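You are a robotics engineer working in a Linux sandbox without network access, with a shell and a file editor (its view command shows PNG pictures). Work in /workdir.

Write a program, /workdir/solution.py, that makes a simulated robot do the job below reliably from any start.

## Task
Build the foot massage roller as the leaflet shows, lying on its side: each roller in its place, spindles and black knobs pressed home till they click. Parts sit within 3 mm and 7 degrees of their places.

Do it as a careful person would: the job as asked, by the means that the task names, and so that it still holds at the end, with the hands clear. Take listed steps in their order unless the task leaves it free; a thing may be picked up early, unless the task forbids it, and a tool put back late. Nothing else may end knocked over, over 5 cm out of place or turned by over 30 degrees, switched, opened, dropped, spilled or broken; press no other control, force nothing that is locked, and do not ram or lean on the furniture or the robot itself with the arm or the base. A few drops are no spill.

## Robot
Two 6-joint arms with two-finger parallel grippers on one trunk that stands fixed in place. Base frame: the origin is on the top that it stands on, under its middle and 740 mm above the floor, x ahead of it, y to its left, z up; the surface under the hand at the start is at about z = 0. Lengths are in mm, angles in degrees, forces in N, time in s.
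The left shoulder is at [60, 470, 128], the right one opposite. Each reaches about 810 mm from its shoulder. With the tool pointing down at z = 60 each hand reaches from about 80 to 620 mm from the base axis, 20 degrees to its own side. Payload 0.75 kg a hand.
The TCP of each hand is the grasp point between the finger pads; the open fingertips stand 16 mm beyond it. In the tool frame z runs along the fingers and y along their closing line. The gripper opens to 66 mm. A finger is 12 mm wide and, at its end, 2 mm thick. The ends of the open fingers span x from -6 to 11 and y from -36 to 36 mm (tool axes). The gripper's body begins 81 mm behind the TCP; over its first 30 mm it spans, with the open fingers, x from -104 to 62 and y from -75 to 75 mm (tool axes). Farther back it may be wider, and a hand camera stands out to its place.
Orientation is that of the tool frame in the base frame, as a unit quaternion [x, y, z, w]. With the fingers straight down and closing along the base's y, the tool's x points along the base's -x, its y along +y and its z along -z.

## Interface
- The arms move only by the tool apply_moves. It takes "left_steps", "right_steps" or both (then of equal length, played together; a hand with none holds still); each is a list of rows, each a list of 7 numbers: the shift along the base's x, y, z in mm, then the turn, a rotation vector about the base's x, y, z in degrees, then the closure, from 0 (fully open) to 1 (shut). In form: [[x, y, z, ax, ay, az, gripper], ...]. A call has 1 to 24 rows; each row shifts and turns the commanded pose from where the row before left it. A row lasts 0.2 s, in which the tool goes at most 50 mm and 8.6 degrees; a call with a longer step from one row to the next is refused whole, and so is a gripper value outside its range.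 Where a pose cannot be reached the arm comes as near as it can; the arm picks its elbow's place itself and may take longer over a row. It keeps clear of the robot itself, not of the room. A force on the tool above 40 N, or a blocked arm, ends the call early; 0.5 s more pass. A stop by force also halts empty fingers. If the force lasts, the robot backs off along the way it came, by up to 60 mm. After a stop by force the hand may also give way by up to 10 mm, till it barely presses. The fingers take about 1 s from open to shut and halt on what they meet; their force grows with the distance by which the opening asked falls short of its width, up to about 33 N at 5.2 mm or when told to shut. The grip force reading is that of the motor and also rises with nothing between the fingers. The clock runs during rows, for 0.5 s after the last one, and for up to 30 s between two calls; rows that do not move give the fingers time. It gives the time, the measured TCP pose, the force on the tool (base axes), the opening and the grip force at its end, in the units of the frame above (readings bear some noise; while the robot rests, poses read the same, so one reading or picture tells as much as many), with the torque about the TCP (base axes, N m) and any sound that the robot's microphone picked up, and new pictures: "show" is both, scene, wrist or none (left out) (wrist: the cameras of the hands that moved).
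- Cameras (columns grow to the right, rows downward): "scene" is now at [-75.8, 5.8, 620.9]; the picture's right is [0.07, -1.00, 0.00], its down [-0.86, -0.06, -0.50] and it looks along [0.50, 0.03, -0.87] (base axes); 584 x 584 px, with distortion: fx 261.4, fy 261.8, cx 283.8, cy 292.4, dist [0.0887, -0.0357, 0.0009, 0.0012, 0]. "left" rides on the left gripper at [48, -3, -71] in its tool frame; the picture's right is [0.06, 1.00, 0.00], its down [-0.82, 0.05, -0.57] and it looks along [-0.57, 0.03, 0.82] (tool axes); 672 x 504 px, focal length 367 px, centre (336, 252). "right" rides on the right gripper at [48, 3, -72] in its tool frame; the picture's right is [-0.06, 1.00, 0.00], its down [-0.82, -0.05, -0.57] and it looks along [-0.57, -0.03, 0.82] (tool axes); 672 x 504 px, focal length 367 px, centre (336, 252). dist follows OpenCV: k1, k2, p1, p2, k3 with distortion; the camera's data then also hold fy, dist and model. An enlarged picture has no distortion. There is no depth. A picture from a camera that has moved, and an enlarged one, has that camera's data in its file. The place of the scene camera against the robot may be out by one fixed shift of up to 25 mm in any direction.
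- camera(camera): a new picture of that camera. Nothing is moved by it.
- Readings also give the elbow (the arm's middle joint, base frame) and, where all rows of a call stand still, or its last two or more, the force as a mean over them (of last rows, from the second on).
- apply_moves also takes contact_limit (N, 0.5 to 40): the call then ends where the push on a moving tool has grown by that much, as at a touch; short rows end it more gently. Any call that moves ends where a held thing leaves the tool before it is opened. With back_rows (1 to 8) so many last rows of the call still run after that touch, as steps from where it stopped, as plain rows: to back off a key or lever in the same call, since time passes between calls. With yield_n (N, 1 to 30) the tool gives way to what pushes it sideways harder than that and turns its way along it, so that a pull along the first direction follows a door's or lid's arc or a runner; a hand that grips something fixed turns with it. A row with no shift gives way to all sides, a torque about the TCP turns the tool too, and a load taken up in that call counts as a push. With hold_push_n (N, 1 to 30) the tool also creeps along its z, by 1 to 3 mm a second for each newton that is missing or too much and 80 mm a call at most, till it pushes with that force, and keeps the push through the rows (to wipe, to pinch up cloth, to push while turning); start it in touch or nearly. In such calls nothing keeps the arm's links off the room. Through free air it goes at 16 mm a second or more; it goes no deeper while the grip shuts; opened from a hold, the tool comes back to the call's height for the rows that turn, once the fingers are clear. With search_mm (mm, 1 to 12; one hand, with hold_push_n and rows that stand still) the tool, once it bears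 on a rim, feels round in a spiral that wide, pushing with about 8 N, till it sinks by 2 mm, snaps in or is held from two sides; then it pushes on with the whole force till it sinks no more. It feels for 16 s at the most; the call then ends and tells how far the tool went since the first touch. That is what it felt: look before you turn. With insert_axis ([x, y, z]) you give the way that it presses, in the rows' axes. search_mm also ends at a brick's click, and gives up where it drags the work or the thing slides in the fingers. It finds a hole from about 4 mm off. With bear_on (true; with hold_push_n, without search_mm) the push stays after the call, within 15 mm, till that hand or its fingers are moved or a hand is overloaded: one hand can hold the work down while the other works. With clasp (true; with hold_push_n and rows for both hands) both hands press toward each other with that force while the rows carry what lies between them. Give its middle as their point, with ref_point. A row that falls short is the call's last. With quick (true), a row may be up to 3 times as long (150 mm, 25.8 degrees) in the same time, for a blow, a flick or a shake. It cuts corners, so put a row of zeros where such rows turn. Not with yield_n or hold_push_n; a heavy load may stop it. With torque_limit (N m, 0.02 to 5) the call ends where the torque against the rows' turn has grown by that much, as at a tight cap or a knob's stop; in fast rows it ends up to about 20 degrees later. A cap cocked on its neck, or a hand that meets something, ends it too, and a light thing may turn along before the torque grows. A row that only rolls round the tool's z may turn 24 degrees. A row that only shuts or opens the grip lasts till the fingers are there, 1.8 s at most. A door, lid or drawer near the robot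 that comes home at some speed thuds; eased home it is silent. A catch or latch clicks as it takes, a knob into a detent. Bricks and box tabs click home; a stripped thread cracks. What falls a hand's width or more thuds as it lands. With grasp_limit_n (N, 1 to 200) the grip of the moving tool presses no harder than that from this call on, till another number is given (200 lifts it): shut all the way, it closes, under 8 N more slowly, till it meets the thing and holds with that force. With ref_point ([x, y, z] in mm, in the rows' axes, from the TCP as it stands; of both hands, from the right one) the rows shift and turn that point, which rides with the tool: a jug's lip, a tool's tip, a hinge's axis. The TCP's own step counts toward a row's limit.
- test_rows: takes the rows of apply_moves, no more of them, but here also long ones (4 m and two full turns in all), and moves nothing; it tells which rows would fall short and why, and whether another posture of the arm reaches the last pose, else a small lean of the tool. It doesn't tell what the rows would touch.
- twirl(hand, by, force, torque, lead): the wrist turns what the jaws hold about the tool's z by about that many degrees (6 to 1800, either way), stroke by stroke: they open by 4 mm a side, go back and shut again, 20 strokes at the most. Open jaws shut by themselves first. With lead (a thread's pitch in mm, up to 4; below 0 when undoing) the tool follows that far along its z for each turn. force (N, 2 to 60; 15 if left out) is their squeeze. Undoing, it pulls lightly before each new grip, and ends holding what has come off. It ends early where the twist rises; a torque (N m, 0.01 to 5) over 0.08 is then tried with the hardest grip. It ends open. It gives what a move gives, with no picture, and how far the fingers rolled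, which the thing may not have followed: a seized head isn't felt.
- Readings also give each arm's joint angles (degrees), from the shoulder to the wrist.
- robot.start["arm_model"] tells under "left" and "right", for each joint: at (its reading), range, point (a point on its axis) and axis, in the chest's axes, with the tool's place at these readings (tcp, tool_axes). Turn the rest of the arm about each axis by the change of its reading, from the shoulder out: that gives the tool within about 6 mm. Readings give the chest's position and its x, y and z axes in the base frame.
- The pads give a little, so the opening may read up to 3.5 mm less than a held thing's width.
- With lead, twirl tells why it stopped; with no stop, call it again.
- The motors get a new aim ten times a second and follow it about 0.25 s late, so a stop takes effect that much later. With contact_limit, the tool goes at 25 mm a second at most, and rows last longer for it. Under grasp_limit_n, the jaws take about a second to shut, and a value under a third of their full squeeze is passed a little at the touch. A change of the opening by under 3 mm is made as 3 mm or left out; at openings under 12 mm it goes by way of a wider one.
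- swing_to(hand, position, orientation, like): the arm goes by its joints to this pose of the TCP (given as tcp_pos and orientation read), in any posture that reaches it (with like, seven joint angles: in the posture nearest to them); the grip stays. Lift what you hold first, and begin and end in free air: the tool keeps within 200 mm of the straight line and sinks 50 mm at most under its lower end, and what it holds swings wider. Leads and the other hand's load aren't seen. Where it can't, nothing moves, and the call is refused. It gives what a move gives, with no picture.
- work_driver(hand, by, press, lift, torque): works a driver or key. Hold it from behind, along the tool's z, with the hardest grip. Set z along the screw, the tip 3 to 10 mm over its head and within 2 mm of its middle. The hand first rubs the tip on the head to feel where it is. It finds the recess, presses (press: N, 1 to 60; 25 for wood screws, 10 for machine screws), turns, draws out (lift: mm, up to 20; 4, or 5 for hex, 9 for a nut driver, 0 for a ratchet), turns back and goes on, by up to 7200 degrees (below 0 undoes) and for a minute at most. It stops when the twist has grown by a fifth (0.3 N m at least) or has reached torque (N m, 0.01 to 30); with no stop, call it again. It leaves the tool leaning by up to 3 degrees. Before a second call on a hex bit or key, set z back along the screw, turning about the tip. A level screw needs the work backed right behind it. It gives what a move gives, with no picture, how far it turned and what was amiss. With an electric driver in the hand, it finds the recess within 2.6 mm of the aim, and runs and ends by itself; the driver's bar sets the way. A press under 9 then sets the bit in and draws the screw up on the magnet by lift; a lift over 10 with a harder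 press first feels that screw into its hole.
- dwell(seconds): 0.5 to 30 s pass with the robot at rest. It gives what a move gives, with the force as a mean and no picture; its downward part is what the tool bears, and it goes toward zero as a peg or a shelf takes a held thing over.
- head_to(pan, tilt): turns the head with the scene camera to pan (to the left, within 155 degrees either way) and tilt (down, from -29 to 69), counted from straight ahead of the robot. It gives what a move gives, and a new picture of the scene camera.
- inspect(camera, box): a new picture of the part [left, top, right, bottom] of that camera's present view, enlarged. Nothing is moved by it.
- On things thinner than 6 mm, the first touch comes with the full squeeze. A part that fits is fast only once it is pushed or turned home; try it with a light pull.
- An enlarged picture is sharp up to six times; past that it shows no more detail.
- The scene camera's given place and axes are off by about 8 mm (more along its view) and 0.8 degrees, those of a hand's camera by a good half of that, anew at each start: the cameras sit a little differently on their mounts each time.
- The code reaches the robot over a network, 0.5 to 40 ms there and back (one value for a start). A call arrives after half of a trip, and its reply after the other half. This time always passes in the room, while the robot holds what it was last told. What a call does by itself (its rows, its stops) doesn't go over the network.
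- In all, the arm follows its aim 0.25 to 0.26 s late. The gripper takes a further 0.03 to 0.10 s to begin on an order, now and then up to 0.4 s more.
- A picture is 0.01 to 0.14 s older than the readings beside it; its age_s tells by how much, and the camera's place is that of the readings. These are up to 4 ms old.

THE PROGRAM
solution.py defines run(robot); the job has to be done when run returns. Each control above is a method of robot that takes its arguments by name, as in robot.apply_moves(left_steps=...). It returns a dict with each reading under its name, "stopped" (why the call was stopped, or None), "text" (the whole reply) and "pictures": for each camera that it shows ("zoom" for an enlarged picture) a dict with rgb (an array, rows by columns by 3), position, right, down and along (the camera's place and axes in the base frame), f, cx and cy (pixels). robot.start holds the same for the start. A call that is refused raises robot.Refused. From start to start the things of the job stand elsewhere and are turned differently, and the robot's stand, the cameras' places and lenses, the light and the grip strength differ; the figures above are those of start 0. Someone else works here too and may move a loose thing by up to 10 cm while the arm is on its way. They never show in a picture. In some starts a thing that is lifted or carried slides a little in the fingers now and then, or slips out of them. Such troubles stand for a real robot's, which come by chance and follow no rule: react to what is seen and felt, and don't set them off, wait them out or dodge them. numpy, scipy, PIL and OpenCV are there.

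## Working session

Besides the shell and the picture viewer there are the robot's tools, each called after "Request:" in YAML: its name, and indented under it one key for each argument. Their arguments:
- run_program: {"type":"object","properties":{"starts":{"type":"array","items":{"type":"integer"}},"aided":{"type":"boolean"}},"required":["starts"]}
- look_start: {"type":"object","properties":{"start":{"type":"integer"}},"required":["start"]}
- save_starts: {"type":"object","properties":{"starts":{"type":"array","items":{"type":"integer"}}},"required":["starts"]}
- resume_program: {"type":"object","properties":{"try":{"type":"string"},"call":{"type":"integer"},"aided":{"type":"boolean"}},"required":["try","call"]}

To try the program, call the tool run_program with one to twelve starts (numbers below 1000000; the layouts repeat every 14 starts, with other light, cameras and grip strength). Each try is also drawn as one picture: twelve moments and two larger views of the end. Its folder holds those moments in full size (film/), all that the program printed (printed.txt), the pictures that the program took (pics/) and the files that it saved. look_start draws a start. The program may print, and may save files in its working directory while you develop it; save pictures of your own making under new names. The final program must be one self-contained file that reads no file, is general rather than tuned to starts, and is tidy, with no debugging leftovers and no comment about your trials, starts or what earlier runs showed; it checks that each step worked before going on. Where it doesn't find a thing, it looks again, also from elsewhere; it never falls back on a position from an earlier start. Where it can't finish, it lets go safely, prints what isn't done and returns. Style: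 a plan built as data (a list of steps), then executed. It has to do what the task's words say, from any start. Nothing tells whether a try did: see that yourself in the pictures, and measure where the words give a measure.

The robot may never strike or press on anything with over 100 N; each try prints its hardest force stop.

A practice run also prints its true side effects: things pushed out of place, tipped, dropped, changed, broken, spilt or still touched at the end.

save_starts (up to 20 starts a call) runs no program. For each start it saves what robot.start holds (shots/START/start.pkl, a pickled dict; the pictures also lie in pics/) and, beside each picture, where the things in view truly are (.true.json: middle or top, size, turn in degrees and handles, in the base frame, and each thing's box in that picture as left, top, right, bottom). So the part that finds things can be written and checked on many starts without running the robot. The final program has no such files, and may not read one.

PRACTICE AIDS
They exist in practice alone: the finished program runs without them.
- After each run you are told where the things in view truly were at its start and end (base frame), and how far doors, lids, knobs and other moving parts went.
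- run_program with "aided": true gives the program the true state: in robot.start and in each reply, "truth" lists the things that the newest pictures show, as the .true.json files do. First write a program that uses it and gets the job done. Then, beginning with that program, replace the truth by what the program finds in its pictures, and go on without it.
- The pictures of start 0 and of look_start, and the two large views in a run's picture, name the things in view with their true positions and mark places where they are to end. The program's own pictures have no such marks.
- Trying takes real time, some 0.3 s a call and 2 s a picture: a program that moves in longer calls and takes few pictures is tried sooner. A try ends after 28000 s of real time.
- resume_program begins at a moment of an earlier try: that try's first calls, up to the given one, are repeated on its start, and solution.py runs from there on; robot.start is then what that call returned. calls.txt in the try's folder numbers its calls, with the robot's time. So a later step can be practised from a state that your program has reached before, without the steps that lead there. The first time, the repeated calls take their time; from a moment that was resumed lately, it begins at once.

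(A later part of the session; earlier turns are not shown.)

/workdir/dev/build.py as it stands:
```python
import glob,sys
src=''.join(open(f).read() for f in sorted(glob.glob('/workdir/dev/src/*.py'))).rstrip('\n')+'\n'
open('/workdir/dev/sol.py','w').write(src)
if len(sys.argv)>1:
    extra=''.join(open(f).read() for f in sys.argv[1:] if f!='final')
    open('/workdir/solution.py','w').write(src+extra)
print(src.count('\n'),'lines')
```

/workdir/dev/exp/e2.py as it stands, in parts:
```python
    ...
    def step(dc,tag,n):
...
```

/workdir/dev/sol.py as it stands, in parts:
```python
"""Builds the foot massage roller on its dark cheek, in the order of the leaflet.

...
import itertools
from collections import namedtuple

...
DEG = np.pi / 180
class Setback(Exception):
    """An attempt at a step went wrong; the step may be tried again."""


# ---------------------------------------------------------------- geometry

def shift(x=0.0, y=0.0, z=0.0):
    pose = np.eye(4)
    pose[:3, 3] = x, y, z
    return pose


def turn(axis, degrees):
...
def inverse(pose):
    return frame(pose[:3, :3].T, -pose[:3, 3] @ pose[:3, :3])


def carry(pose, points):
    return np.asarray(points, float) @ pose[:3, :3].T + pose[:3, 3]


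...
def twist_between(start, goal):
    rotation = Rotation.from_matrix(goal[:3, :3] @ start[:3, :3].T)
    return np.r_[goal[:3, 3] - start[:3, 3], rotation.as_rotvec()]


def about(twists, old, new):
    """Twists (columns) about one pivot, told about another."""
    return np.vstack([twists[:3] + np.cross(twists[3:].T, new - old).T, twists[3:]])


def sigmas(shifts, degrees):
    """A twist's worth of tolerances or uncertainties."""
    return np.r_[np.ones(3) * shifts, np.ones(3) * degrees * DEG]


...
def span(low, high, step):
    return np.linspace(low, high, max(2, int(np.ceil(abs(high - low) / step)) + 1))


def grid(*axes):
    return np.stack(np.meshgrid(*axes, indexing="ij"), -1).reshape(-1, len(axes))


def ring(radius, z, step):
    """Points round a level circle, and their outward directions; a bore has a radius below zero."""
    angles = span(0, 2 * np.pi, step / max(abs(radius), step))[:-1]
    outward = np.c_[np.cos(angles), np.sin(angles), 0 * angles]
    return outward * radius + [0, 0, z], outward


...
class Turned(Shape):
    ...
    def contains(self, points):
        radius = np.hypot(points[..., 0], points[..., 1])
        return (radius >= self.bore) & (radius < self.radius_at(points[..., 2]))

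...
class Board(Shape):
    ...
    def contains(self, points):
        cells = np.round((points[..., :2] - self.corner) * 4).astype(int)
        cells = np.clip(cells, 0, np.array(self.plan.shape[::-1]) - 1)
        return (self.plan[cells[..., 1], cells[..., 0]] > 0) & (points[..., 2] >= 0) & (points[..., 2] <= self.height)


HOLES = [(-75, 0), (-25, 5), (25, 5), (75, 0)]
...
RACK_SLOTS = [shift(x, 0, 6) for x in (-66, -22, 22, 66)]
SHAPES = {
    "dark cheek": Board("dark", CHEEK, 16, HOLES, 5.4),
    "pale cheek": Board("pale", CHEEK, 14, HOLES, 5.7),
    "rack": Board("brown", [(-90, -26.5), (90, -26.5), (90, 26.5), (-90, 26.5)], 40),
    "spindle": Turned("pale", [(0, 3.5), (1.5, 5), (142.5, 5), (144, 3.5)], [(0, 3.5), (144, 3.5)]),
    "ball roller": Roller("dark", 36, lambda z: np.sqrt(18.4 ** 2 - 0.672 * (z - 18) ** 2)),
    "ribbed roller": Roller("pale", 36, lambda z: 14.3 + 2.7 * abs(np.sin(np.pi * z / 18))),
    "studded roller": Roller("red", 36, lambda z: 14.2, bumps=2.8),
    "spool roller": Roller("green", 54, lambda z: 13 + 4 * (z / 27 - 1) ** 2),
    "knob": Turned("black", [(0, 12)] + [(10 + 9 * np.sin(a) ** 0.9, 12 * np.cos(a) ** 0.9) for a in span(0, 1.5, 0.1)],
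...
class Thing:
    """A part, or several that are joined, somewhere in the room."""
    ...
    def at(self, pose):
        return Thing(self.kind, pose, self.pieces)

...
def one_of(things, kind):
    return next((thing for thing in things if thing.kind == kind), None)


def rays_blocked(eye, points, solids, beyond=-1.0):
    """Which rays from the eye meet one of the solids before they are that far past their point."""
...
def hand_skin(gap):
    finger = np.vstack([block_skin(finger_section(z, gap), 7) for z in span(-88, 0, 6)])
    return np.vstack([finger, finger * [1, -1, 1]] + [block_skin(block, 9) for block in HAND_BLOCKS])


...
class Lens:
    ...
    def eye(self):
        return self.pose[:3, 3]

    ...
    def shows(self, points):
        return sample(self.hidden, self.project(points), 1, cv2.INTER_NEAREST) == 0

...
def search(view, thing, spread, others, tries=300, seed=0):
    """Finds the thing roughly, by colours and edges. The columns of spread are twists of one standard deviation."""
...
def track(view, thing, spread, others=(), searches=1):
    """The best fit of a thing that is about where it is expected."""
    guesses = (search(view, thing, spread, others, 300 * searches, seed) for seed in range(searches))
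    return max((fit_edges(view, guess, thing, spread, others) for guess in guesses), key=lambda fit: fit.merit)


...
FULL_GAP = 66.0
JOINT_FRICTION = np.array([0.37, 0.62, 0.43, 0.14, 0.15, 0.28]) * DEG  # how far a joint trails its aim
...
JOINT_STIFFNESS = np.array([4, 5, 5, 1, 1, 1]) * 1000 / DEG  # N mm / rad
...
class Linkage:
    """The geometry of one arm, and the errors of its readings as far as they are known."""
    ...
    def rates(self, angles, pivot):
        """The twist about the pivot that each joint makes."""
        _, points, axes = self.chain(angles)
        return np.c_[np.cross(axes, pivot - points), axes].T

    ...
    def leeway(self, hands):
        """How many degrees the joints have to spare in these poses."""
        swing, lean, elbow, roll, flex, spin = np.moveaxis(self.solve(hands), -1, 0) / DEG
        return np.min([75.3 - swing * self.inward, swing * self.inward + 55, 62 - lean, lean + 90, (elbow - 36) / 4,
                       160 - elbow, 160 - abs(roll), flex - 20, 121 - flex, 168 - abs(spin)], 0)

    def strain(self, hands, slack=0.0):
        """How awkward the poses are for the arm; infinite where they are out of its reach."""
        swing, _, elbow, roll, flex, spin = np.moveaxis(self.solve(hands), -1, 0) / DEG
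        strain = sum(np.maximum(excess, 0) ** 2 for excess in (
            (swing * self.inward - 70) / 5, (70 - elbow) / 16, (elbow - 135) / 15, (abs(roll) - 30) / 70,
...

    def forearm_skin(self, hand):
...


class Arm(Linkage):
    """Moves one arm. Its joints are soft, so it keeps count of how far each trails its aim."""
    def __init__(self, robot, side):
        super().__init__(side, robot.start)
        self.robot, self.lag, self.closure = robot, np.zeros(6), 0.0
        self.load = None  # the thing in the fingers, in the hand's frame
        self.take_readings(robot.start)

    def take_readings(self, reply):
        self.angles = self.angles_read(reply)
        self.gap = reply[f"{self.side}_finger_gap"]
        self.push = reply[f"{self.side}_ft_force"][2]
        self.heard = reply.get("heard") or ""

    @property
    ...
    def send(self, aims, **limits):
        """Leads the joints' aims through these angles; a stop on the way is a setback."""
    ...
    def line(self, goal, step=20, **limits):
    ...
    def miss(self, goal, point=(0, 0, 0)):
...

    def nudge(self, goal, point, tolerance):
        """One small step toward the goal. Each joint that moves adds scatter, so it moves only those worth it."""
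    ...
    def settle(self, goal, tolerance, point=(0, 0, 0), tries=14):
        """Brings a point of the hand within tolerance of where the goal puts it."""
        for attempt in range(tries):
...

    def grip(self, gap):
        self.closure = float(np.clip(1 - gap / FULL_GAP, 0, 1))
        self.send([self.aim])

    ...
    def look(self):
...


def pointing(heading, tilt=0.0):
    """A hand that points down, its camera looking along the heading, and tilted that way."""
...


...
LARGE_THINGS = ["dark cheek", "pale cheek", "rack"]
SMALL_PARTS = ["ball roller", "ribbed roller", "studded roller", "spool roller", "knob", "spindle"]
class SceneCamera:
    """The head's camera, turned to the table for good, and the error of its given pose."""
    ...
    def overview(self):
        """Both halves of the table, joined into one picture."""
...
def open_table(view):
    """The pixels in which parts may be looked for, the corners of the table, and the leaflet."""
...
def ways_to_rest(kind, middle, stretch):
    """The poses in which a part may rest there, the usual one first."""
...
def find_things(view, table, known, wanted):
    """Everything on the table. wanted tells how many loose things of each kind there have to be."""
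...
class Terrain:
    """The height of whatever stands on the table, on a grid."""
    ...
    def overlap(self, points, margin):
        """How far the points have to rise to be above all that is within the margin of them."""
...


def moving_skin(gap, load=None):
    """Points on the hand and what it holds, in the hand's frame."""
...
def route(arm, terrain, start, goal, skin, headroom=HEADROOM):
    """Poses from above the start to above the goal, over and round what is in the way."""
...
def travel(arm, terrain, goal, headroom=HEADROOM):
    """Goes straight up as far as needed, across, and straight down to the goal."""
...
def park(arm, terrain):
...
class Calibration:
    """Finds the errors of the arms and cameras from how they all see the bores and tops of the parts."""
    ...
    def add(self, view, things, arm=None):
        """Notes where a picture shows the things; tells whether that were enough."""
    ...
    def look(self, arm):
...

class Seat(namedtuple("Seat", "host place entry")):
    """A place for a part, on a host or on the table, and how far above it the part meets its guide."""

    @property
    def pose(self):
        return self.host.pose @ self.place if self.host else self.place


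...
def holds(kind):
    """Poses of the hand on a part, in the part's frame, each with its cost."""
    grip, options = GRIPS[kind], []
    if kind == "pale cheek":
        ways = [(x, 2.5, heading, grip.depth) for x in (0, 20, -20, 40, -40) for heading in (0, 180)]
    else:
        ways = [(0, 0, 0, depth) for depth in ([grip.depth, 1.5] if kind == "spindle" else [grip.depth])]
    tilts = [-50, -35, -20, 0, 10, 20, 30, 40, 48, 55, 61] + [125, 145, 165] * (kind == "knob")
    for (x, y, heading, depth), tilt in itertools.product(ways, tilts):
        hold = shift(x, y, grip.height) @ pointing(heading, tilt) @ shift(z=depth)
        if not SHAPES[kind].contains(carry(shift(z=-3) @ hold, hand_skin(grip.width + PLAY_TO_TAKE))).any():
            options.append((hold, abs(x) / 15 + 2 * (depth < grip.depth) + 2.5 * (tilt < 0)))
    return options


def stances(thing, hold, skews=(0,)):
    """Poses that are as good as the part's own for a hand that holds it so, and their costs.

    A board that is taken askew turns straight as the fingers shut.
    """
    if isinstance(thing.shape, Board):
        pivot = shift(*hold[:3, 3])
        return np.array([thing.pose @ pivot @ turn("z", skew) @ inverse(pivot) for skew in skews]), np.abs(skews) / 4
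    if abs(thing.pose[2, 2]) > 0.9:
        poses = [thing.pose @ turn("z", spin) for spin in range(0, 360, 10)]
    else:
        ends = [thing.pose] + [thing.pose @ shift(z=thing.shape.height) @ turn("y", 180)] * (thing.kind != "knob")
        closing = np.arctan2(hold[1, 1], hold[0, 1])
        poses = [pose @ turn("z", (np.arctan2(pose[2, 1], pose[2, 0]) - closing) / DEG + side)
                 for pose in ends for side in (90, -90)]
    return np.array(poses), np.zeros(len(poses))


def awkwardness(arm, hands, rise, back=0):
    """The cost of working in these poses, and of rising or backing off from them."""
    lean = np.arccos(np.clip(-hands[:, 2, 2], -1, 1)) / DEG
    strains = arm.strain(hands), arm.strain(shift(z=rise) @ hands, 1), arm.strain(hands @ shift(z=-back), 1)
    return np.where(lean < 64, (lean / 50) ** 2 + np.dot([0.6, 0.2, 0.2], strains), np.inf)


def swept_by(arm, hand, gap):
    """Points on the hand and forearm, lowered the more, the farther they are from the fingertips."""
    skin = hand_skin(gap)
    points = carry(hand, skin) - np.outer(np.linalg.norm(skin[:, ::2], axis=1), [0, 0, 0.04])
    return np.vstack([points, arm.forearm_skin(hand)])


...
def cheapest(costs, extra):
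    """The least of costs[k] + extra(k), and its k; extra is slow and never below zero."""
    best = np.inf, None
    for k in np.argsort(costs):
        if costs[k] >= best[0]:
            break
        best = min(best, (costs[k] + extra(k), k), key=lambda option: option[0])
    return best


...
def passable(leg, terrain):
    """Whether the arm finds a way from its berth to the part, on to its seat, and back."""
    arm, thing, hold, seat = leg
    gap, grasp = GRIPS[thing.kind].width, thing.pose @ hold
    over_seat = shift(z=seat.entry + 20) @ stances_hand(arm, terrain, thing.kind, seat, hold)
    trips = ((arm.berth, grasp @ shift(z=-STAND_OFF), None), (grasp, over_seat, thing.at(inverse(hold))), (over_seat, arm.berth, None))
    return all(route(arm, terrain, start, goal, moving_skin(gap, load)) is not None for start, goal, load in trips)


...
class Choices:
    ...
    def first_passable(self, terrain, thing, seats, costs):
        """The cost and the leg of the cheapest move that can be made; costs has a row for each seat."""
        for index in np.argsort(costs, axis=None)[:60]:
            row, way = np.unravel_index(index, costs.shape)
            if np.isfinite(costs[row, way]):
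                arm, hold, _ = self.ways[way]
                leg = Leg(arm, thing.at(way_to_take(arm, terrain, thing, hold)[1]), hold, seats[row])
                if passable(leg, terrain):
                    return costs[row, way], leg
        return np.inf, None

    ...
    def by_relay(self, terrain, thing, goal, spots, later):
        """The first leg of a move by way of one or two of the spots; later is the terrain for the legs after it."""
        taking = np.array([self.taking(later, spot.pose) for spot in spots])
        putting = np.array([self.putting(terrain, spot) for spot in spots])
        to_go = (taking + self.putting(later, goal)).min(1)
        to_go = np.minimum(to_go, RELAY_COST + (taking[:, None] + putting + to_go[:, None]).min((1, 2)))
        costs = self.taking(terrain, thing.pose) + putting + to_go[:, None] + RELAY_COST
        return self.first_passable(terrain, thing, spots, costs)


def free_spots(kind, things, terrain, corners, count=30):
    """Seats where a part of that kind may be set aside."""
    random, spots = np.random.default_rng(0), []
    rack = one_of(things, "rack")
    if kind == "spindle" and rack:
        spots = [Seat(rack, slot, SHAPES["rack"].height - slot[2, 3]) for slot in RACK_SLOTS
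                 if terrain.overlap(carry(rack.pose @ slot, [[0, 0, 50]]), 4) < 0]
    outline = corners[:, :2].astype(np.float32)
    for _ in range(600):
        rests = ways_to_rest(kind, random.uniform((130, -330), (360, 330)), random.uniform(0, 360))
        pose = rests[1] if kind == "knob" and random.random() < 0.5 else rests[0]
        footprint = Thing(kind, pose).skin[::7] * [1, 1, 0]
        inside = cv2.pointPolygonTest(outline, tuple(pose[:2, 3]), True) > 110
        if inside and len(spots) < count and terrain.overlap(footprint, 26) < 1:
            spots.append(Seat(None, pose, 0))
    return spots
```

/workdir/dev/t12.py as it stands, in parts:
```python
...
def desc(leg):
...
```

```bash
cd /workdir/dev && cat > src/70_planning.py <<'E'


# ---------------------------------------------------------------- choosing how to move a part

Grip = namedtuple("Grip", "height depth width opening")  # depth: how far the fingers reach past that height
GRIPS = {
    "dark cheek": Grip(10, 4, 43, 66), "pale cheek": Grip(9, 4, 43, 66),
    "spindle": Grip(102, 6, 10, 26), "knob": Grip(9, 4, 24, 38),
    "ball roller": Grip(18, 6, 37, 51), "ribbed roller": Grip(18, 6, 34, 48),
    "studded roller": Grip(18, 6, 34, 48), "spool roller": Grip(27, 4, 32, 48)}
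PLAY = 9  # how much wider than a part the fingers open to leave it
STAND_OFF = 70  # how far from a part the hand stops to look at it
RELAY_COST = 6  # of setting a part down on its way

Leg = namedtuple("Leg", "arm thing grasp hold seat")  # grasp: the hand on the part before the fingers shut; hold: after


class Seat(namedtuple("Seat", "host place entry")):
    """A place for a part, on a host or on the table, and how far above it the part meets its guide."""

    @property
    def pose(self):
        return self.host.pose @ self.place if self.host else self.place


@functools.lru_cache(None)
def holds(kind):
    """Poses of the hand on a part, in the part's frame, each with its cost."""
    grip, options = GRIPS[kind], []
    if isinstance(SHAPES[kind], Board):
        ways = [(x, 2.3, heading, grip.depth) for x in (0, 25, -25, 48, -48) for heading in (0, 180)]
    else:
        ways = [(0, 0, 0, depth) for depth in ([grip.depth, 1.5] if kind == "spindle" else [grip.depth])]
    tilts = [-50, -35, -20, 0, 10, 20, 30, 40, 48, 55, 61] + [125, 145, 165] * (kind == "knob")
    for (x, y, heading, depth), tilt in itertools.product(ways, tilts):
        hold = shift(x, y, grip.height) @ pointing(heading, tilt) @ shift(z=depth)
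        if not SHAPES[kind].contains(carry(shift(z=-3) @ hold, hand_skin(grip.opening))).any():
            options.append((hold, abs(x) / 20 + 2 * (depth < grip.depth) + 2.5 * (tilt < 0)))
    return options


def stances(thing, hold, skews=(0,)):
    """Poses that are as good as the part's own for a hand that holds it so, and their costs.

    A board that is taken askew turns straight as the fingers shut.
    """
    if isinstance(thing.shape, Board):
        pivot = shift(*carry(hold, [0, 0, -9]))
        return np.array([thing.pose @ pivot @ turn("z", skew) @ inverse(pivot) for skew in skews]), np.abs(skews) / 5
    if abs(thing.pose[2, 2]) > 0.9:
        poses = [thing.pose @ turn("z", spin) for spin in range(0, 360, 10)]
    else:
        ends = [thing.pose] + [thing.pose @ shift(z=thing.shape.height) @ turn("y", 180)] * (thing.kind != "knob")
        closing = np.arctan2(hold[1, 1], hold[0, 1])
        poses = [pose @ turn("z", (np.arctan2(pose[2, 1], pose[2, 0]) - closing) / DEG + side)
                 for pose in ends for side in (90, -90)]
    return np.array(poses), np.zeros(len(poses))


def awkwardness(arm, hands, rise, back=0):
    """The cost of working in these poses, and of rising or backing off from them."""
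    lean = np.arccos(np.clip(-hands[:, 2, 2], -1, 1)) / DEG
    strains = arm.strain(hands), arm.strain(shift(z=rise) @ hands, 1), arm.strain(hands @ shift(z=-back), 1)
    return np.where(lean < 66, (lean / 50) ** 2 + np.dot([0.6, 0.2, 0.2], strains), np.inf)


def room_for(arm, hand, gap):
    """Points on the hand and forearm, lowered the more, the farther they are from the fingertips."""
    skin = hand_skin(gap)
    points = carry(hand, skin) - np.outer(np.linalg.norm(skin[:, ::2], axis=1), [0, 0, 0.04])
    return np.vstack([points, arm.forearm_skin(hand)])


def room_to_take(arm, thing, hand, hold):
    points = room_for(arm, hand, GRIPS[thing.kind].opening)
    points = [points - back * hand[:3, 2] for back in span(0, STAND_OFF, 24)]
    if isinstance(thing.shape, Board):
        points.append(thing.at(shift(z=3) @ hand @ inverse(hold)).skin[::9])
    return np.vstack(points)


def room_to_put(arm, load, hand, seat):
    points = room_for(arm, hand, GRIPS[load.kind].width + PLAY)
    return points if seat.host else np.vstack([points, carry(shift(z=3) @ hand, load.skin[::9])])


def tightness(terrain, points):
    return next((cost for margin, cost in ((16, 0), (8, 0.8), (4, 3)) if terrain.overlap(points, margin) < -0.3), np.inf)


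def cheapest(costs, extra):
    """The least of costs[k] + extra(k), and its k; extra is slow and never below zero."""
    best = np.inf, 0
    for k in np.argsort(costs):
        if costs[k] >= best[0]:
            break
        best = min(best, (costs[k] + extra(k), k))
    return best


def way_to_take(arm, terrain, thing, hold):
    """The cost of taking the part by that hold, and the pose of the hand for it."""
    poses, costs = stances(thing, hold, (0, 5, -5, 10, -10, 15, -15, 20, -20))
    hands = poses @ hold
    cost, k = cheapest(costs + awkwardness(arm, hands, 65, STAND_OFF),
                       lambda k: tightness(terrain, room_to_take(arm, thing, hands[k], hold)))
    return cost, hands[k]


def way_to_put(arm, terrain, load, seat):
    """The cost of seating a load, the pose of the hand for it, and how far short of it the hand has to let go.

    Only a roller may be let go short; it slides down its spindle by itself.
    """
    hold = inverse(load.pose)
    hands = stances(load.at(seat.pose), hold)[0] @ hold
    slides = np.zeros(len(hands))

    def extra(k):
        points = room_to_put(arm, load, hands[k], seat)
        if not (seat.host and isinstance(load.shape, Roller)):
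            return tightness(terrain, points)
        slides[k] = max(0, terrain.overlap(points, 8) + 2)
        return slides[k] / 25 + max(0, slides[k] - 50) / 8 if slides[k] < seat.entry - 22 else np.inf

    cost, k = cheapest(awkwardness(arm, hands, seat.entry + 30), extra)
    return cost, hands[k], slides[k]


def hands_of(leg, terrain):
    """The load of a leg, and the poses of the hand at its start and at its end."""
    load = leg.thing.at(inverse(leg.hold))
    return load, leg.thing.pose @ leg.grasp, way_to_put(leg.arm, terrain, load, leg.seat)[1]


def passable(leg, terrain):
    """Whether the arm finds a way from its berth to the part, on to its seat, and back."""
    load, start, end = hands_of(leg, terrain)
    arm, above = leg.arm, shift(z=leg.seat.entry + 20) @ end
    trips = (arm.berth, start @ shift(z=-STAND_OFF), None), (start, above, load), (above, arm.berth, None)
    return all(route(arm, terrain, a, b, moving_skin(GRIPS[load.kind].width, held)) is not None for a, b, held in trips)


class Choices:
    """The costs of moving one kind of part, for every arm and hold. Doubt shuffles near choices."""

    def __init__(self, arms, kind, doubt=0):
        random = np.random.default_rng(doubt)
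        self.kind, self.ways = kind, [(arm, hold, cost + min(doubt, 3) * random.random())
                                      for arm in arms for hold, cost in holds(kind)]

    def taking(self, terrain, pose):
        return np.array([way_to_take(arm, terrain, Thing(self.kind, pose), hold)[0] + cost for arm, hold, cost in self.ways])

    def putting(self, terrain, seat):
        return np.array([way_to_put(arm, terrain, Thing(self.kind, inverse(hold)), seat)[0] for arm, hold, _ in self.ways])

    def first_passable(self, terrain, thing, seats, costs):
        """The cost and the leg of the cheapest move that can be made; costs has a row for each seat."""
        for index in np.argsort(costs, axis=None)[:40]:
            row, way = np.unravel_index(index, costs.shape)
            if np.isfinite(costs[row, way]):
                arm, hold, _ = self.ways[way]
                leg = Leg(arm, thing, inverse(thing.pose) @ way_to_take(arm, terrain, thing, hold)[1], hold, seats[row])
                if passable(leg, terrain):
                    return costs[row, way], leg
        return np.inf, None

    def direct(self, terrain, thing, goal):
        costs = self.taking(terrain, thing.pose) + self.putting(terrain, goal)
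        return self.first_passable(terrain, thing, [goal], costs[None])

    def by_relay(self, terrain, thing, goal, spots, later):
        """The first leg of a move by way of one or two of the spots; later is the terrain for the legs after it."""
        first = self.taking(terrain, thing.pose)
        if not spots or np.isinf(first).all():
            return np.inf, None
        taking = np.array([self.taking(later, spot.pose) for spot in spots])
        putting = np.array([self.putting(terrain, spot) for spot in spots])
        to_go = (taking + self.putting(later, goal)).min(1)
        to_go = np.minimum(to_go, RELAY_COST + (taking[:, None] + putting + to_go[:, None]).min((1, 2)))
        return self.first_passable(terrain, thing, spots, first + putting + to_go[:, None] + RELAY_COST)


def free_spots(kind, rack, terrain, corners, count=30):
    """Seats where a part of that kind may be set aside."""
    random, spots = np.random.default_rng(0), []
    if kind == "spindle" and rack:
        spots = [Seat(rack, slot, SHAPES["rack"].height - slot[2, 3]) for slot in RACK_SLOTS
                 if terrain.overlap(carry(rack.pose @ slot, [[0, 0, 50]]), 4) < 0]
    for _ in range(3000):
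        rests = ways_to_rest(kind, random.uniform((130, -380), (380, 380)), random.uniform(0, 360))
        pose = rests[1] if kind == "knob" and random.random() < 0.4 else rests[0]
        footprint = carry(pose, SHAPES[kind].skin[::23]) * [1, 1, 0]
        if terrain.overlap(footprint, 22) < 1 and cv2.pointPolygonTest(np.float32(corners[:, :2]), pose[:2, 3], True) > 110:
            spots.append(Seat(None, pose, 0))
        if len(spots) == count:
            break
    return spots
E
cat > src/80_handling.py <<'E'


# ---------------------------------------------------------------- taking, seating and pressing

GOOD_FIT = 0.55
TOUCH = 16  # N, the push at which a way that should be free is given up


def spot(arm, thing, others):
    """Where the hand's camera sees a thing that should be about where it was."""
    lean = 1.5 if thing.kind == "spindle" and thing.upright else 0.4
    yaw = 2 if isinstance(thing.shape, Board) else 0.1 if abs(thing.pose[2, 2]) > 0.9 else 5
    fit = track(arm.look(), thing, np.diag(sigmas([3, 3, 1.2], [lean, lean, yaw])), others, 2)
    return fit.thing if fit.merit > GOOD_FIT else None


def take(arm, terrain, leg, others):
    """Takes a part up, if the hand's camera finds it where it should be."""
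    thing, grip = leg.thing, GRIPS[leg.thing.kind]
    arm.grip(grip.opening)
    travel(arm, terrain, thing.pose @ leg.grasp @ shift(z=-STAND_OFF))
    for back in (32, 3):
        thing = spot(arm, thing, others)
        if thing is None or np.linalg.norm(thing.middle - leg.thing.middle) > 12:
            raise Gone(leg.thing)
        goal = thing.pose @ leg.grasp
        arm.line(goal @ shift(z=-back), 12, contact_limit=TOUCH)
        arm.settle(goal @ shift(z=-back), sigmas(2, 1.5))
    arm.settle(goal, sigmas(0.8, 1))
    if np.any(abs(arm.miss(goal)) > sigmas(3, 3)):
        raise Setback(f"the fingers do not get round the {thing.kind}")
    arm.grip(0)
    if not 0.65 * grip.width < arm.gap < grip.width + 4:
        raise Setback(f"the fingers missed the {thing.kind}")
    arm.load = thing.at(inverse(leg.hold))


def measure_load(arm, view):
    """Finds how the part sits in the fingers."""
    hand, load = arm.hand, arm.load.at(arm.hand @ arm.load.pose)
    give = np.kron(np.eye(2), hand[:3, :3]) @ np.diag(sigmas([3, 1, 3], [1, 4, 1]))
    spread = about(give, carry(hand, [0, 0, -5]), load.middle)
    fit = track(view, load, spread, (), 3)
    if fit.merit < 0.7:
        fit = max(fit, track(view, search(view, load, 3 * spread, (), 3000), spread, (), 3), key=lambda fit: fit.merit)
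    if fit.merit < GOOD_FIT:
        raise Setback(f"the {load.kind} is not to be made out in the fingers")
    arm.load = fit.thing.at(inverse(hand) @ fit.thing.pose)
    return fit.thing


def measure_host(view, host, others):
    """Where the hand's camera sees the thing that is worked on."""
    fit = track(view, host, np.diag(sigmas([2.5, 2.5, 1.2], [0.3, 0.3, 0.8])), others, 2)
    if fit.merit < GOOD_FIT - 0.05 or np.linalg.norm(fit.thing.middle - host.middle) > 12:
        raise Setback(f"the {host.kind} is not where it was")
    return fit.thing


def viewpoint(arm, terrain, hand, host, marks):
    """A pose near that one from which the hand's camera sees the marks past the fingers and their load."""
    lens, skin = arm.lens(), moving_skin(arm.gap, arm.load)
    targets = np.vstack([mark + [0, 0, 1] + ring(8, 0, 5)[0] for mark in marks])

    def cost(offset):
        pose = shift(*offset) @ hand
        if arm.leeway(pose) < -1 or terrain.overlap(carry(pose, skin), 12) > -6:
            return np.inf
        lens.pose = pose @ arm.camera_on_hand
        solids = host.solids + (arm.load.at(pose @ arm.load.pose).solids if arm.load else [])
        seen = lens.shows(targets) & ~rays_blocked(lens.eye, targets, solids)
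        return np.linalg.norm(offset) / 150 - seen.mean()

    return shift(*min(grid(span(-48, 48, 12), span(-48, 48, 12), [0, 25]), key=cost)) @ hand


def aligned(hand, load, pose):
    """The pose nearest to the hand's in which its load is in that pose."""
    if isinstance(load.shape, Board):
        return pose @ inverse(load.pose)
    axes = inverse(pose) @ hand @ load.pose
    if axes[2, 2] < 0:
        pose = pose @ shift(z=load.shape.height) @ turn("y", 180)
        axes = inverse(pose) @ hand @ load.pose
    return pose @ turn("z", np.arctan2(axes[1, 0] - axes[0, 1], axes[0, 0] + axes[1, 1]) / DEG) @ inverse(load.pose)


def enter(arm, goal, entry):
    """Feeds the load into or onto its guide; tells whether it went."""
    tip = arm.load.pose[:3, 3]
    tolerance = sigmas([0.4, 0.4, 1], [0.6, 0.6, 0.3 if isinstance(arm.load.shape, Board) else 3])
    arm.line(shift(z=entry + 10) @ goal)
    arm.settle(shift(z=entry + 2.5) @ goal, tolerance, tip)
    for depth in (1.5, 5.5, 5.5):
        if arm.miss(shift(z=entry - depth) @ goal, tip)[2] < -1:
            arm.nudge(shift(z=entry - depth) @ goal, tip, tolerance)
    return arm.miss(shift(z=entry) @ goal, tip)[2] > 3.5


def lower(arm, goal):
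    """Lowers the load straight down to the goal."""
    tip = arm.load.pose[:3, 3]
    while (left := -arm.miss(goal, tip)[2]) > 8:
        arm.line(shift(z=max(left - 35, 3)) @ goal, 8, contact_limit=TOUCH)
        if -arm.miss(goal, tip)[2] > left - 2:
            raise Setback(f"the {arm.load.kind} is stuck on its way down")
    arm.settle(goal, sigmas(1, 1.5), tip, 3)


def release(arm):
    arm.relax()
    arm.load, width = None, GRIPS[arm.load.kind].width
    arm.grip(width + PLAY)
    arm.line(shift(z=20) @ arm.hand, 7)


def put(arm, terrain, seat, others):
    """Seats the load and lets go of it."""
    host = seat.host
    for _ in range(5):
        cost, hand, slide = way_to_put(arm, terrain, arm.load, seat)
        if np.isinf(cost):
            raise Setback(f"the {arm.load.kind} cannot be seated as it is held")
        above = shift(z=seat.entry + 16) @ hand
        mouths = carry(shift(z=seat.entry) @ seat.pose, arm.load.shape.marks * [1, 1, 0])
        travel(arm, terrain, viewpoint(arm, terrain, above, host, mouths) if host else shift(z=10) @ above)
        view = arm.look()
        load = measure_load(arm, view)
        if host:
            seat = seat._replace(host=measure_host(view, host, others + [load]))
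        goal = aligned(hand, arm.load, seat.pose)
        if np.any(abs(twist_between(hand, goal)[3:]) > 5 * DEG):
            continue
        if host:
            if not enter(arm, goal, seat.entry):
                arm.line(above)
                continue
            mouth = carry(inverse(seat.pose), measure_load(arm, arm.look()).pose[:3, 3])
            if np.linalg.norm(mouth[:2]) > 3.5 or mouth[2] > seat.entry - 1.5:
                arm.line(shift(z=12) @ above)
                continue
        lower(arm, shift(z=slide) @ aligned(hand, arm.load, seat.pose))
        release(arm)
        return
    raise Setback(f"the {arm.load.kind} does not go into its place")


def way_to_press(arm, terrain, top):
    """The cost of pressing on that point with the lowest edge of the shut fingers, the hand's pose, and the edge."""
    options = list(itertools.product(range(0, 360, 10), (0, 8, 16, 24, 32, 40, 48)))
    edges = np.array([[4.8 * (tilt > 0), 0, 0] for _, tilt in options])
    hands = np.array([shift(*top) @ pointing(*option) @ shift(*-edge) for option, edge in zip(options, edges)])
    cost, k = cheapest(awkwardness(arm, hands, 40) + 0.3 * (edges[:, 0] > 0),
                       lambda k: tightness(terrain, room_for(arm, shift(z=4) @ hands[k], 0)))
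    return cost, hands[k], edges[k]


def press(arms, terrain, assembly, others):
    """Presses the assembly's newest piece down till it clicks."""
    shape, place = assembly.pieces[-1]
    top = carry(assembly.pose @ place, [0, 0, shape.height])
    (cost, hand, edge), arm = min(((way_to_press(arm, terrain, top), arm) for arm in arms), key=lambda way: way[0][0])
    if np.isinf(cost):
        raise Setback("no hand can get there to press")
    arm.grip(0)
    travel(arm, terrain, viewpoint(arm, terrain, shift(z=25) @ hand, assembly, [top]))
    seen = measure_host(arm.look(), assembly, others)
    hand = shift(*(carry(seen.pose @ place, [0, 0, shape.height]) - top)) @ hand
    tolerance = sigmas([0.5, 0.5, 1], [1.5, 1.5, 5])
    arm.line(shift(z=10) @ hand)
    arm.settle(shift(z=3) @ hand, tolerance, edge)
    arm.nudge(shift(z=-1) @ hand, edge, tolerance)
    arm.bear_down(edge)
    arm.line(shift(z=20) @ hand)
E
cat > src/90_job.py <<'E'


# ---------------------------------------------------------------- the bench

class Bench:
    """The robot and what it knows of the table."""

    def __init__(self, robot, stock):
        self.arms = [Arm(robot, side) for side in ("left", "right")]
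        for arm in self.arms:
            park(arm, Terrain([], 150))
        self.scene = SceneCamera(robot)
        self.wanted = Counter(stock + LARGE_THINGS[::2])
        self.things, self.leaflet, self.corners = [], None, None
        self.calibrated, self.room_made, self.pressed = False, False, set()
        self.doubt = 0

    @property
    def assembly(self):
        return one_of(self.things, "dark cheek")

    def others(self, *things):
        return [other for other in self.things if not any(other is thing for thing in things)]

    def terrain(self, things, *skins):
        return Terrain([self.leaflet, *skins] + [thing.skin for thing in things])

    def survey(self):
        """Takes the hands out of the way and finds everything."""
        for arm in self.arms if self.things else []:
            park(arm, self.terrain(self.things))
        view = self.scene.overview()
        table, self.corners, self.leaflet = open_table(view)
        self.things = find_things(view, table, self.things, self.wanted)
        if not self.assembly:
            raise Setback("the dark cheek is not to be seen")
        return view

    def calibrate(self):
        view = self.survey()
        calibration = Calibration(self.arms, self.scene, self.things)
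        calibration.add(view, self.things)
        calibration.run(self.leaflet)
        self.things, self.calibrated = calibration.things, True

    def leg_for(self, things, goal, later=None, clear=()):
        """The next leg that brings one of the things toward the goal.

        With later, the assembly as it will stand, the thing is only set aside. The skins in clear are kept free.
        """
        choices = Choices(self.arms, things[0].kind, self.doubt)

        def best(scenery):
            options = [(np.inf, None)]
            for thing in things if later is None else []:
                options.append(choices.direct(self.terrain(scenery(thing)), thing, goal))
            for thing in things if min(cost for cost, _ in options) > RELAY_COST + 2 else []:
                others, future = scenery(thing), [later.skin] if later else []
                spots = free_spots(thing.kind, one_of(others, "rack"), self.terrain(others, *clear), self.corners)
                options.append(choices.by_relay(self.terrain(others), thing, goal, spots, self.terrain(others, *future)))
            return min(options, key=lambda option: option[0])[1]

        return best(self.others) or self.leg_to_unblock(best(self.fixtures), clear)

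    def fixtures(self, moved):
        return [thing for thing in self.others(moved) if thing.kind not in SMALL_PARTS or thing.kind == "spindle"]

    def leg_to_unblock(self, leg, clear):
        """A leg that takes a small part out of the way of that one."""
        if leg is None or len(clear) > 1:
            raise Setback("no way is found to move the part")
        load, start, end = hands_of(leg, self.terrain(self.fixtures(leg.thing)))
        room = np.vstack([room_to_take(leg.arm, leg.thing, start, leg.hold), room_to_put(leg.arm, load, end, leg.seat)])
        small = self.others(leg.thing, *self.fixtures(leg.thing))
        blocker = max(small, key=lambda thing: Terrain([thing.skin], -99).overlap(room, 8), default=None)
        if blocker is None:
            raise Setback("no way is found to move the part")
        return self.leg_aside(blocker, self.assembly, (*clear, room[room[:, 2] < 60] + [0, 0, 20]))

    def leg_aside(self, thing, later, clear=()):
        return self.leg_for([thing], Seat(None, shift(z=170) @ later.pose, 0), later, clear)

    def move(self, leg):
        arm, thing = leg.arm, leg.thing
        others = self.others(thing)
        terrain = self.terrain(others)
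        try:
            take(arm, self.terrain(others), leg, others)
        except Gone:
            self.things = others
            raise
        self.things = others
        put(arm, terrain, leg.seat, self.others(leg.seat.host))
        if leg.seat.host and leg.seat.host.kind == "dark cheek":
            self.wanted[thing.kind] -= 1
            self.assembly.pieces = self.assembly.pieces + [(thing.shape, leg.seat.place)]
        else:
            self.things.append(thing.at(leg.seat.pose))

    def let_go(self):
        """Sets down whatever a hand still holds."""
        for arm in self.arms:
            if arm.load and arm.gap > 0.5 * GRIPS[arm.load.kind].width:
                kind, terrain = arm.load.kind, self.terrain(self.things)
                spots = free_spots(kind, one_of(self.things, "rack"), terrain, self.corners, 60)
                seat = min(spots, key=lambda seat: way_to_put(arm, terrain, arm.load, seat)[0])
                put(arm, terrain, seat, self.others(seat.host))
                self.things.append(Thing(kind, seat.pose))
            arm.load = None
            if arm.gap < FULL_GAP - 5 and arm.closure == 1:
                arm.grip(arm.gap + PLAY)


# ---------------------------------------------------------------- the steps

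class Calibrate:
    name = "finding the parts"

    def done(self, bench):
        return bench.calibrated

    def attempt(self, bench):
        bench.calibrate()


class MakeRoom:
    """Lays the dark cheek where the hands can work on it, and moves the parts that it would shut in."""
    name = "laying out the parts"

    def done(self, bench):
        return bench.room_made

    def attempt(self, bench):
        leg = self.leg_to_site(bench) or self.leg_to_open_place(bench)
        if leg:
            bench.move(leg)
        bench.room_made = not leg

    def leg_to_site(self, bench):
        cheek = bench.assembly
        if all(any(arm.leeway(shift(x, y, 60) @ pointing(90 * arm.inward, 25)) > 0 and arm.leeway(shift(x, y, 60) @ pointing(180, 12)) > 0 for arm in bench.arms)
               for x, y, _ in carry(cheek.pose, cheek.shape.marks)):
            return None
        fixed, small = bench.terrain(bench.fixtures(cheek)), bench.others(cheek, *bench.fixtures(cheek))

        def cost(site):
            footprint = carry(site, cheek.shape.skin[::23]) * [1, 1, 0]
            in_the_way = sum(np.linalg.norm(footprint - thing.middle * [1, 1, 0], axis=1).min() < 34 for thing in small)
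            return 3 * in_the_way + np.linalg.norm(site[:2, 3] - [240, 0]) / 25 + 99 * (fixed.overlap(footprint, 16) > 1)

        sites = [shift(x, y) @ turn("z", np.sign(cheek.pose[1, 0]) * 90 + yaw)
                 for x, y, yaw in grid(span(205, 305, 10), span(-60, 60, 20), (-12, 0, 12))]
        goal = Seat(None, min(sites, key=cost), 0)
        return bench.leg_for([cheek], goal, clear=(cheek.at(goal.pose).skin,))

    def leg_to_open_place(self, bench):
        cheek = bench.assembly
        built = Thing(cheek.kind, cheek.pose, cheek.pieces + [(SHAPES[step.kind], step.place) for step in MOUNTS[:-5]])
        for thing in bench.others(cheek):
            if thing.kind in GRIPS and thing.kind != "spindle":
                choices = Choices(bench.arms, thing.kind)
                now, then = (choices.taking(bench.terrain([stage]), thing.pose).min() for stage in (cheek, built))
                if then > min(now + 2.5, RELAY_COST):
                    return bench.leg_aside(thing, built)
        return None


class Mount:
    """Brings a part to its place on the dark cheek; entry is how far above that place it meets its guide."""

    def __init__(self, kind, name, place, entry):
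        self.kind, self.name, self.place, self.entry = kind, name, place, entry

    def done(self, bench):
        return len(bench.assembly.pieces) > MOUNTS.index(self) + 1

    def attempt(self, bench):
        things = [thing for thing in bench.things if thing.kind == self.kind]
        if not things:
            raise Setback(f"no {self.kind} is to be seen")
        bench.move(bench.leg_for(things, Seat(bench.assembly, self.place, self.entry)))


class Press:
    """Presses the part that was just mounted down by its travel, till it clicks."""

    def __init__(self, mount, travel):
        self.mount, self.name, self.home = mount, f"pressing home {mount.name}", shift(z=-travel) @ mount.place

    def done(self, bench):
        return self.mount in bench.pressed

    def attempt(self, bench):
        assembly = bench.assembly
        press(bench.arms, bench.terrain(bench.things), assembly, bench.others(assembly))
        bench.pressed.add(self.mount)
        assembly.pieces = assembly.pieces[:-1] + [(SHAPES[self.mount.kind], self.home)]


# The rollers on each spindle, from the dark cheek up, as the leaflet shows them.
STACKS = [["ball", "ribbed", "ball"], ["ribbed", "studded", "ribbed"], ["spool", "spool"], ["studded", "ball", "studded"]]
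SPINDLE_TOP, SNAP_TRAVEL = 148, 1.5


def build_plan():
    plan, floor = [Calibrate(), MakeRoom()], SHAPES["dark cheek"].height
    for number, (x, y) in enumerate(HOLES, 1):
        foot = SPINDLE_TOP - SHAPES["spindle"].height + SNAP_TRAVEL
        plan.append(Mount("spindle", f"spindle {number}", shift(x, y, foot), floor - foot))
        plan.append(Press(plan[-1], SNAP_TRAVEL))
    for layer, (number, (x, y)) in itertools.product(range(3), enumerate(HOLES, 1)):
        stack = [f"{look} roller" for look in STACKS[number - 1]]
        if layer < len(stack):
            z = floor + sum(SHAPES[kind].height for kind in stack[:layer])
            plan.append(Mount(stack[layer], f"the {stack[layer]} of layer {layer + 1} on spindle {number}",
                              shift(x, y, z), SPINDLE_TOP - z))
    z = floor + sum(SHAPES[f"{look} roller"].height for look in STACKS[0])
    plan.append(Mount("pale cheek", "the pale cheek", shift(z=z), SPINDLE_TOP - z))
    z += SHAPES["pale cheek"].height + SNAP_TRAVEL
    for number, (x, y) in enumerate(HOLES, 1):
        plan.append(Mount("knob", f"knob {number}", shift(x, y, z), SPINDLE_TOP - z))
        plan.append(Press(plan[-1], SNAP_TRAVEL))
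    return plan


PLAN = build_plan()
MOUNTS = [step for step in PLAN if isinstance(step, Mount)]
MOST_SETBACKS, MOST_ATTEMPTS = 6, 14  # at one step


def carry_out(bench):
    setbacks, attempts = Counter(), Counter()
    while step := next((step for step in PLAN if not step.done(bench)), None):
        if setbacks[step] == MOST_SETBACKS or attempts[step] == MOST_ATTEMPTS:
            break
        attempts[step] += 1
        bench.doubt = setbacks[step]
        try:
            step.attempt(bench)
        except Setback as setback:
            print(f"{step.name}: {setback}")
            setbacks[step] += 1
            bench.let_go()
        bench.survey()
    left = [step.name for step in PLAN if not step.done(bench)]
    print("Not done: " + "; ".join(left) if left else "The foot massage roller is built.")


def run(robot):
    carry_out(Bench(robot, [step.kind for step in MOUNTS]))
E
python3 - <<'E'
p='/workdir/dev/src/00_head.py';s=open(p).read()
s=s.replace("from collections import namedtuple","from collections import Counter, namedtuple")
s=s.replace('''may be tried again."""
''','''may be tried again."""


class Gone(Setback):
    """A part is not where it was seen."""

    def __init__(self, thing):
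        super().__init__(f"the {thing.kind} is no longer where it was")
''')
open(p,'w').write(s)
p='/workdir/dev/src/30_arm.py';s=open(p).read()
s=s.replace('''        self.heard = reply.get("heard") or ""
''','''        self.clicks += "snap" in str(reply.get("heard"))
''')
s=s.replace("self.robot, self.lag, self.closure = robot, np.zeros(6), 0.0","self.robot, self.lag, self.closure, self.clicks = robot, np.zeros(6), 0.0, 0")
s=s.replace('''    def grip(self, gap):''','''    def relax(self):
        """Stops pushing on whatever the hand touches."""
        if np.any(abs(self.lag) > 1.2 * JOINT_FRICTION):
            self.send([self.angles + np.clip(self.lag, -0.8 * JOINT_FRICTION, 0.8 * JOINT_FRICTION)])

    def bear_down(self, point, step=4, most=28):
        """Pushes straight down with a point of the hand, by steps of so many newtons, till something clicks."""
        turns = -step * self.rates(self.angles + self.errors[:6], carry(self.hand, point))[2] / JOINT_STIFFNESS
        first, lag, clicks, start = self.aim, self.lag, self.clicks, self.hand
        aim = first
        while self.clicks == clicks and np.all(abs(aim - first) <= abs(turns) * (most / step - 0.5)):
            aim = aim + turns
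            self.send([aim])
            self.lag = aim - self.angles
            if np.linalg.norm(self.miss(start, point)) > 9:
                break
        self.send(np.linspace(aim, first, 5)[1:])
        self.lag = lag
        if self.clicks == clicks:
            raise Setback("no click was heard")

    def grip(self, gap):''')
open(p,'w').write(s)
E
python3 build.py
cat > t15.py <<'E'
from t12 import *
import sol
class FB(Bench):
    def __init__(s,n):
        st,s.things,s.leaflet,s.corners=load(n);s.arms=[Linkage(x,st) for x in('left','right')];s.calibrated=True;s.room_made=False;s.pressed=set();s.doubt=0;s.out=[]
    def survey(s): pass
    def let_go(s): pass
    def move(s,leg):
        th=leg.thing;terr=s.terrain(s.others(th));c1=way_to_take(leg.arm,terr,th,leg.hold)[0];c2,h,sl=way_to_put(leg.arm,terr,th.at(inverse(leg.hold)),leg.seat)
        sk=abs(twist_between(leg.hold,leg.grasp)[5]/DEG) if 'cheek' in th.kind else 0
        d=f"{th.kind[:4]}:{desc(leg)}"+(f"s{sk:.0f}" if sk>1 else '')+f"/{c1+c2:.0f}"+(f"v{sl:.0f}" if sl>45 else '')
        s.things=s.others(th)
        if leg.seat.host and leg.seat.host.kind=='dark cheek':
            s.assembly.pieces=s.assembly.pieces+[(th.shape,leg.seat.place)]
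            if c1+c2>3 or sl>45 or 'pale' in d: s.out.append(d)
        else: s.things.append(th.at(leg.seat.pose));s.out.append(f"[{d}>{leg.seat.pose[0,3]:.0f},{leg.seat.pose[1,3]:.0f}]")
def fp(arms,terrain,A,o):
    sh,pl=A.pieces[-1];top=carry(A.pose@pl,[0,0,sh.height]);c,h,e=min((way_to_press(a,terrain,top) for a in arms),key=lambda w:w[0])
    if c>1.5:B.out.append(f"press{np.arccos(-h[2,2])/DEG:.0f}/{c:.1f}")
sol.press=fp
for n in map(int,sys.argv[1:]):
    t0=time.time();B=FB(n);carry_out(B);print(n,f"{time.time()-t0:.0f}s",' '.join(B.out),flush=True)
E
(python3 t15.py 0 1 2 3 4 5 6 > o1.txt 2>&1 & python3 t15.py 7 8 9 10 11 12 13 > o2.txt 2>&1; wait); cat o1.txt o2.txt | grep -v "is built" | cut -c1-420
```

```text
1820 lines
0 28s [pale:r30s10/6>318,-372] stud:r55/4 pale:r10/0
1 29s [pale:l48s15/11>241,380] stud:r48/3 pale:l10/1
2 27s [pale:r40s20/9>366,-372] pale:r10/0
3 26s [pale:r40s20/9>373,-371] spoo:r48/4 pale:r10/0
4 76s [ribb:l10/0>271,111] [dark:l30s20/10>215,-60] [pale:r0/1>281,-357] [ribb:r10/0>293,-172] pale:r0/0
5 22s [pale:r48s10/13>344,-354] ribb:l10/2v45 ribb:l40/3 pale:r10/0
6 16s spoo:r48/5 pale:l10/2
7 25s [pale:l40s20/10>303,371] spoo:r40/6v52 spoo:r40/3 pale:l10/0
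knob 4: no way is found to move the part
knob 4: no way is found to move the part
knob 4: no way is found to move the part
knob 4: no way is found to move the part
knob 4: no way is found to move the part
knob 4: no way is found to move the part
Not done: knob 4; pressing home knob 4
8 36s [pale:r40s15/7>368,-282] pale:r10/0
9 27s [pale:r40s20/11>358,-374] ribb:l10/2v45 spoo:r20/3 pale:r10/0
10 110s [ribb:l0/0>309,111] [stud:l20/2>245,6] [ribb:l0/1>339,196] [pale:l30s20/9>174,276] spoo:r55/5 stud:l10/2v46 stud:l30/4 spoo:r40/4 pale:l0/1
11 45s [spoo:r48/3>358,-18] [pale:l55s15/12>303,371] ribb:l10/2v45 spoo:r30/4 stud:r48/3 pale:l20/1
12 29s [pale:r30s5/5>218,-371] spin:l20/3 spoo:r48/4 spoo:r48/3 pale:r10/1
13 28s [dark:l30s5/9>305,60] spin:l61/5 stud:r40/3 pale:r40/3 knob:l30/3 knob:l40/3 knob:l48/4
```

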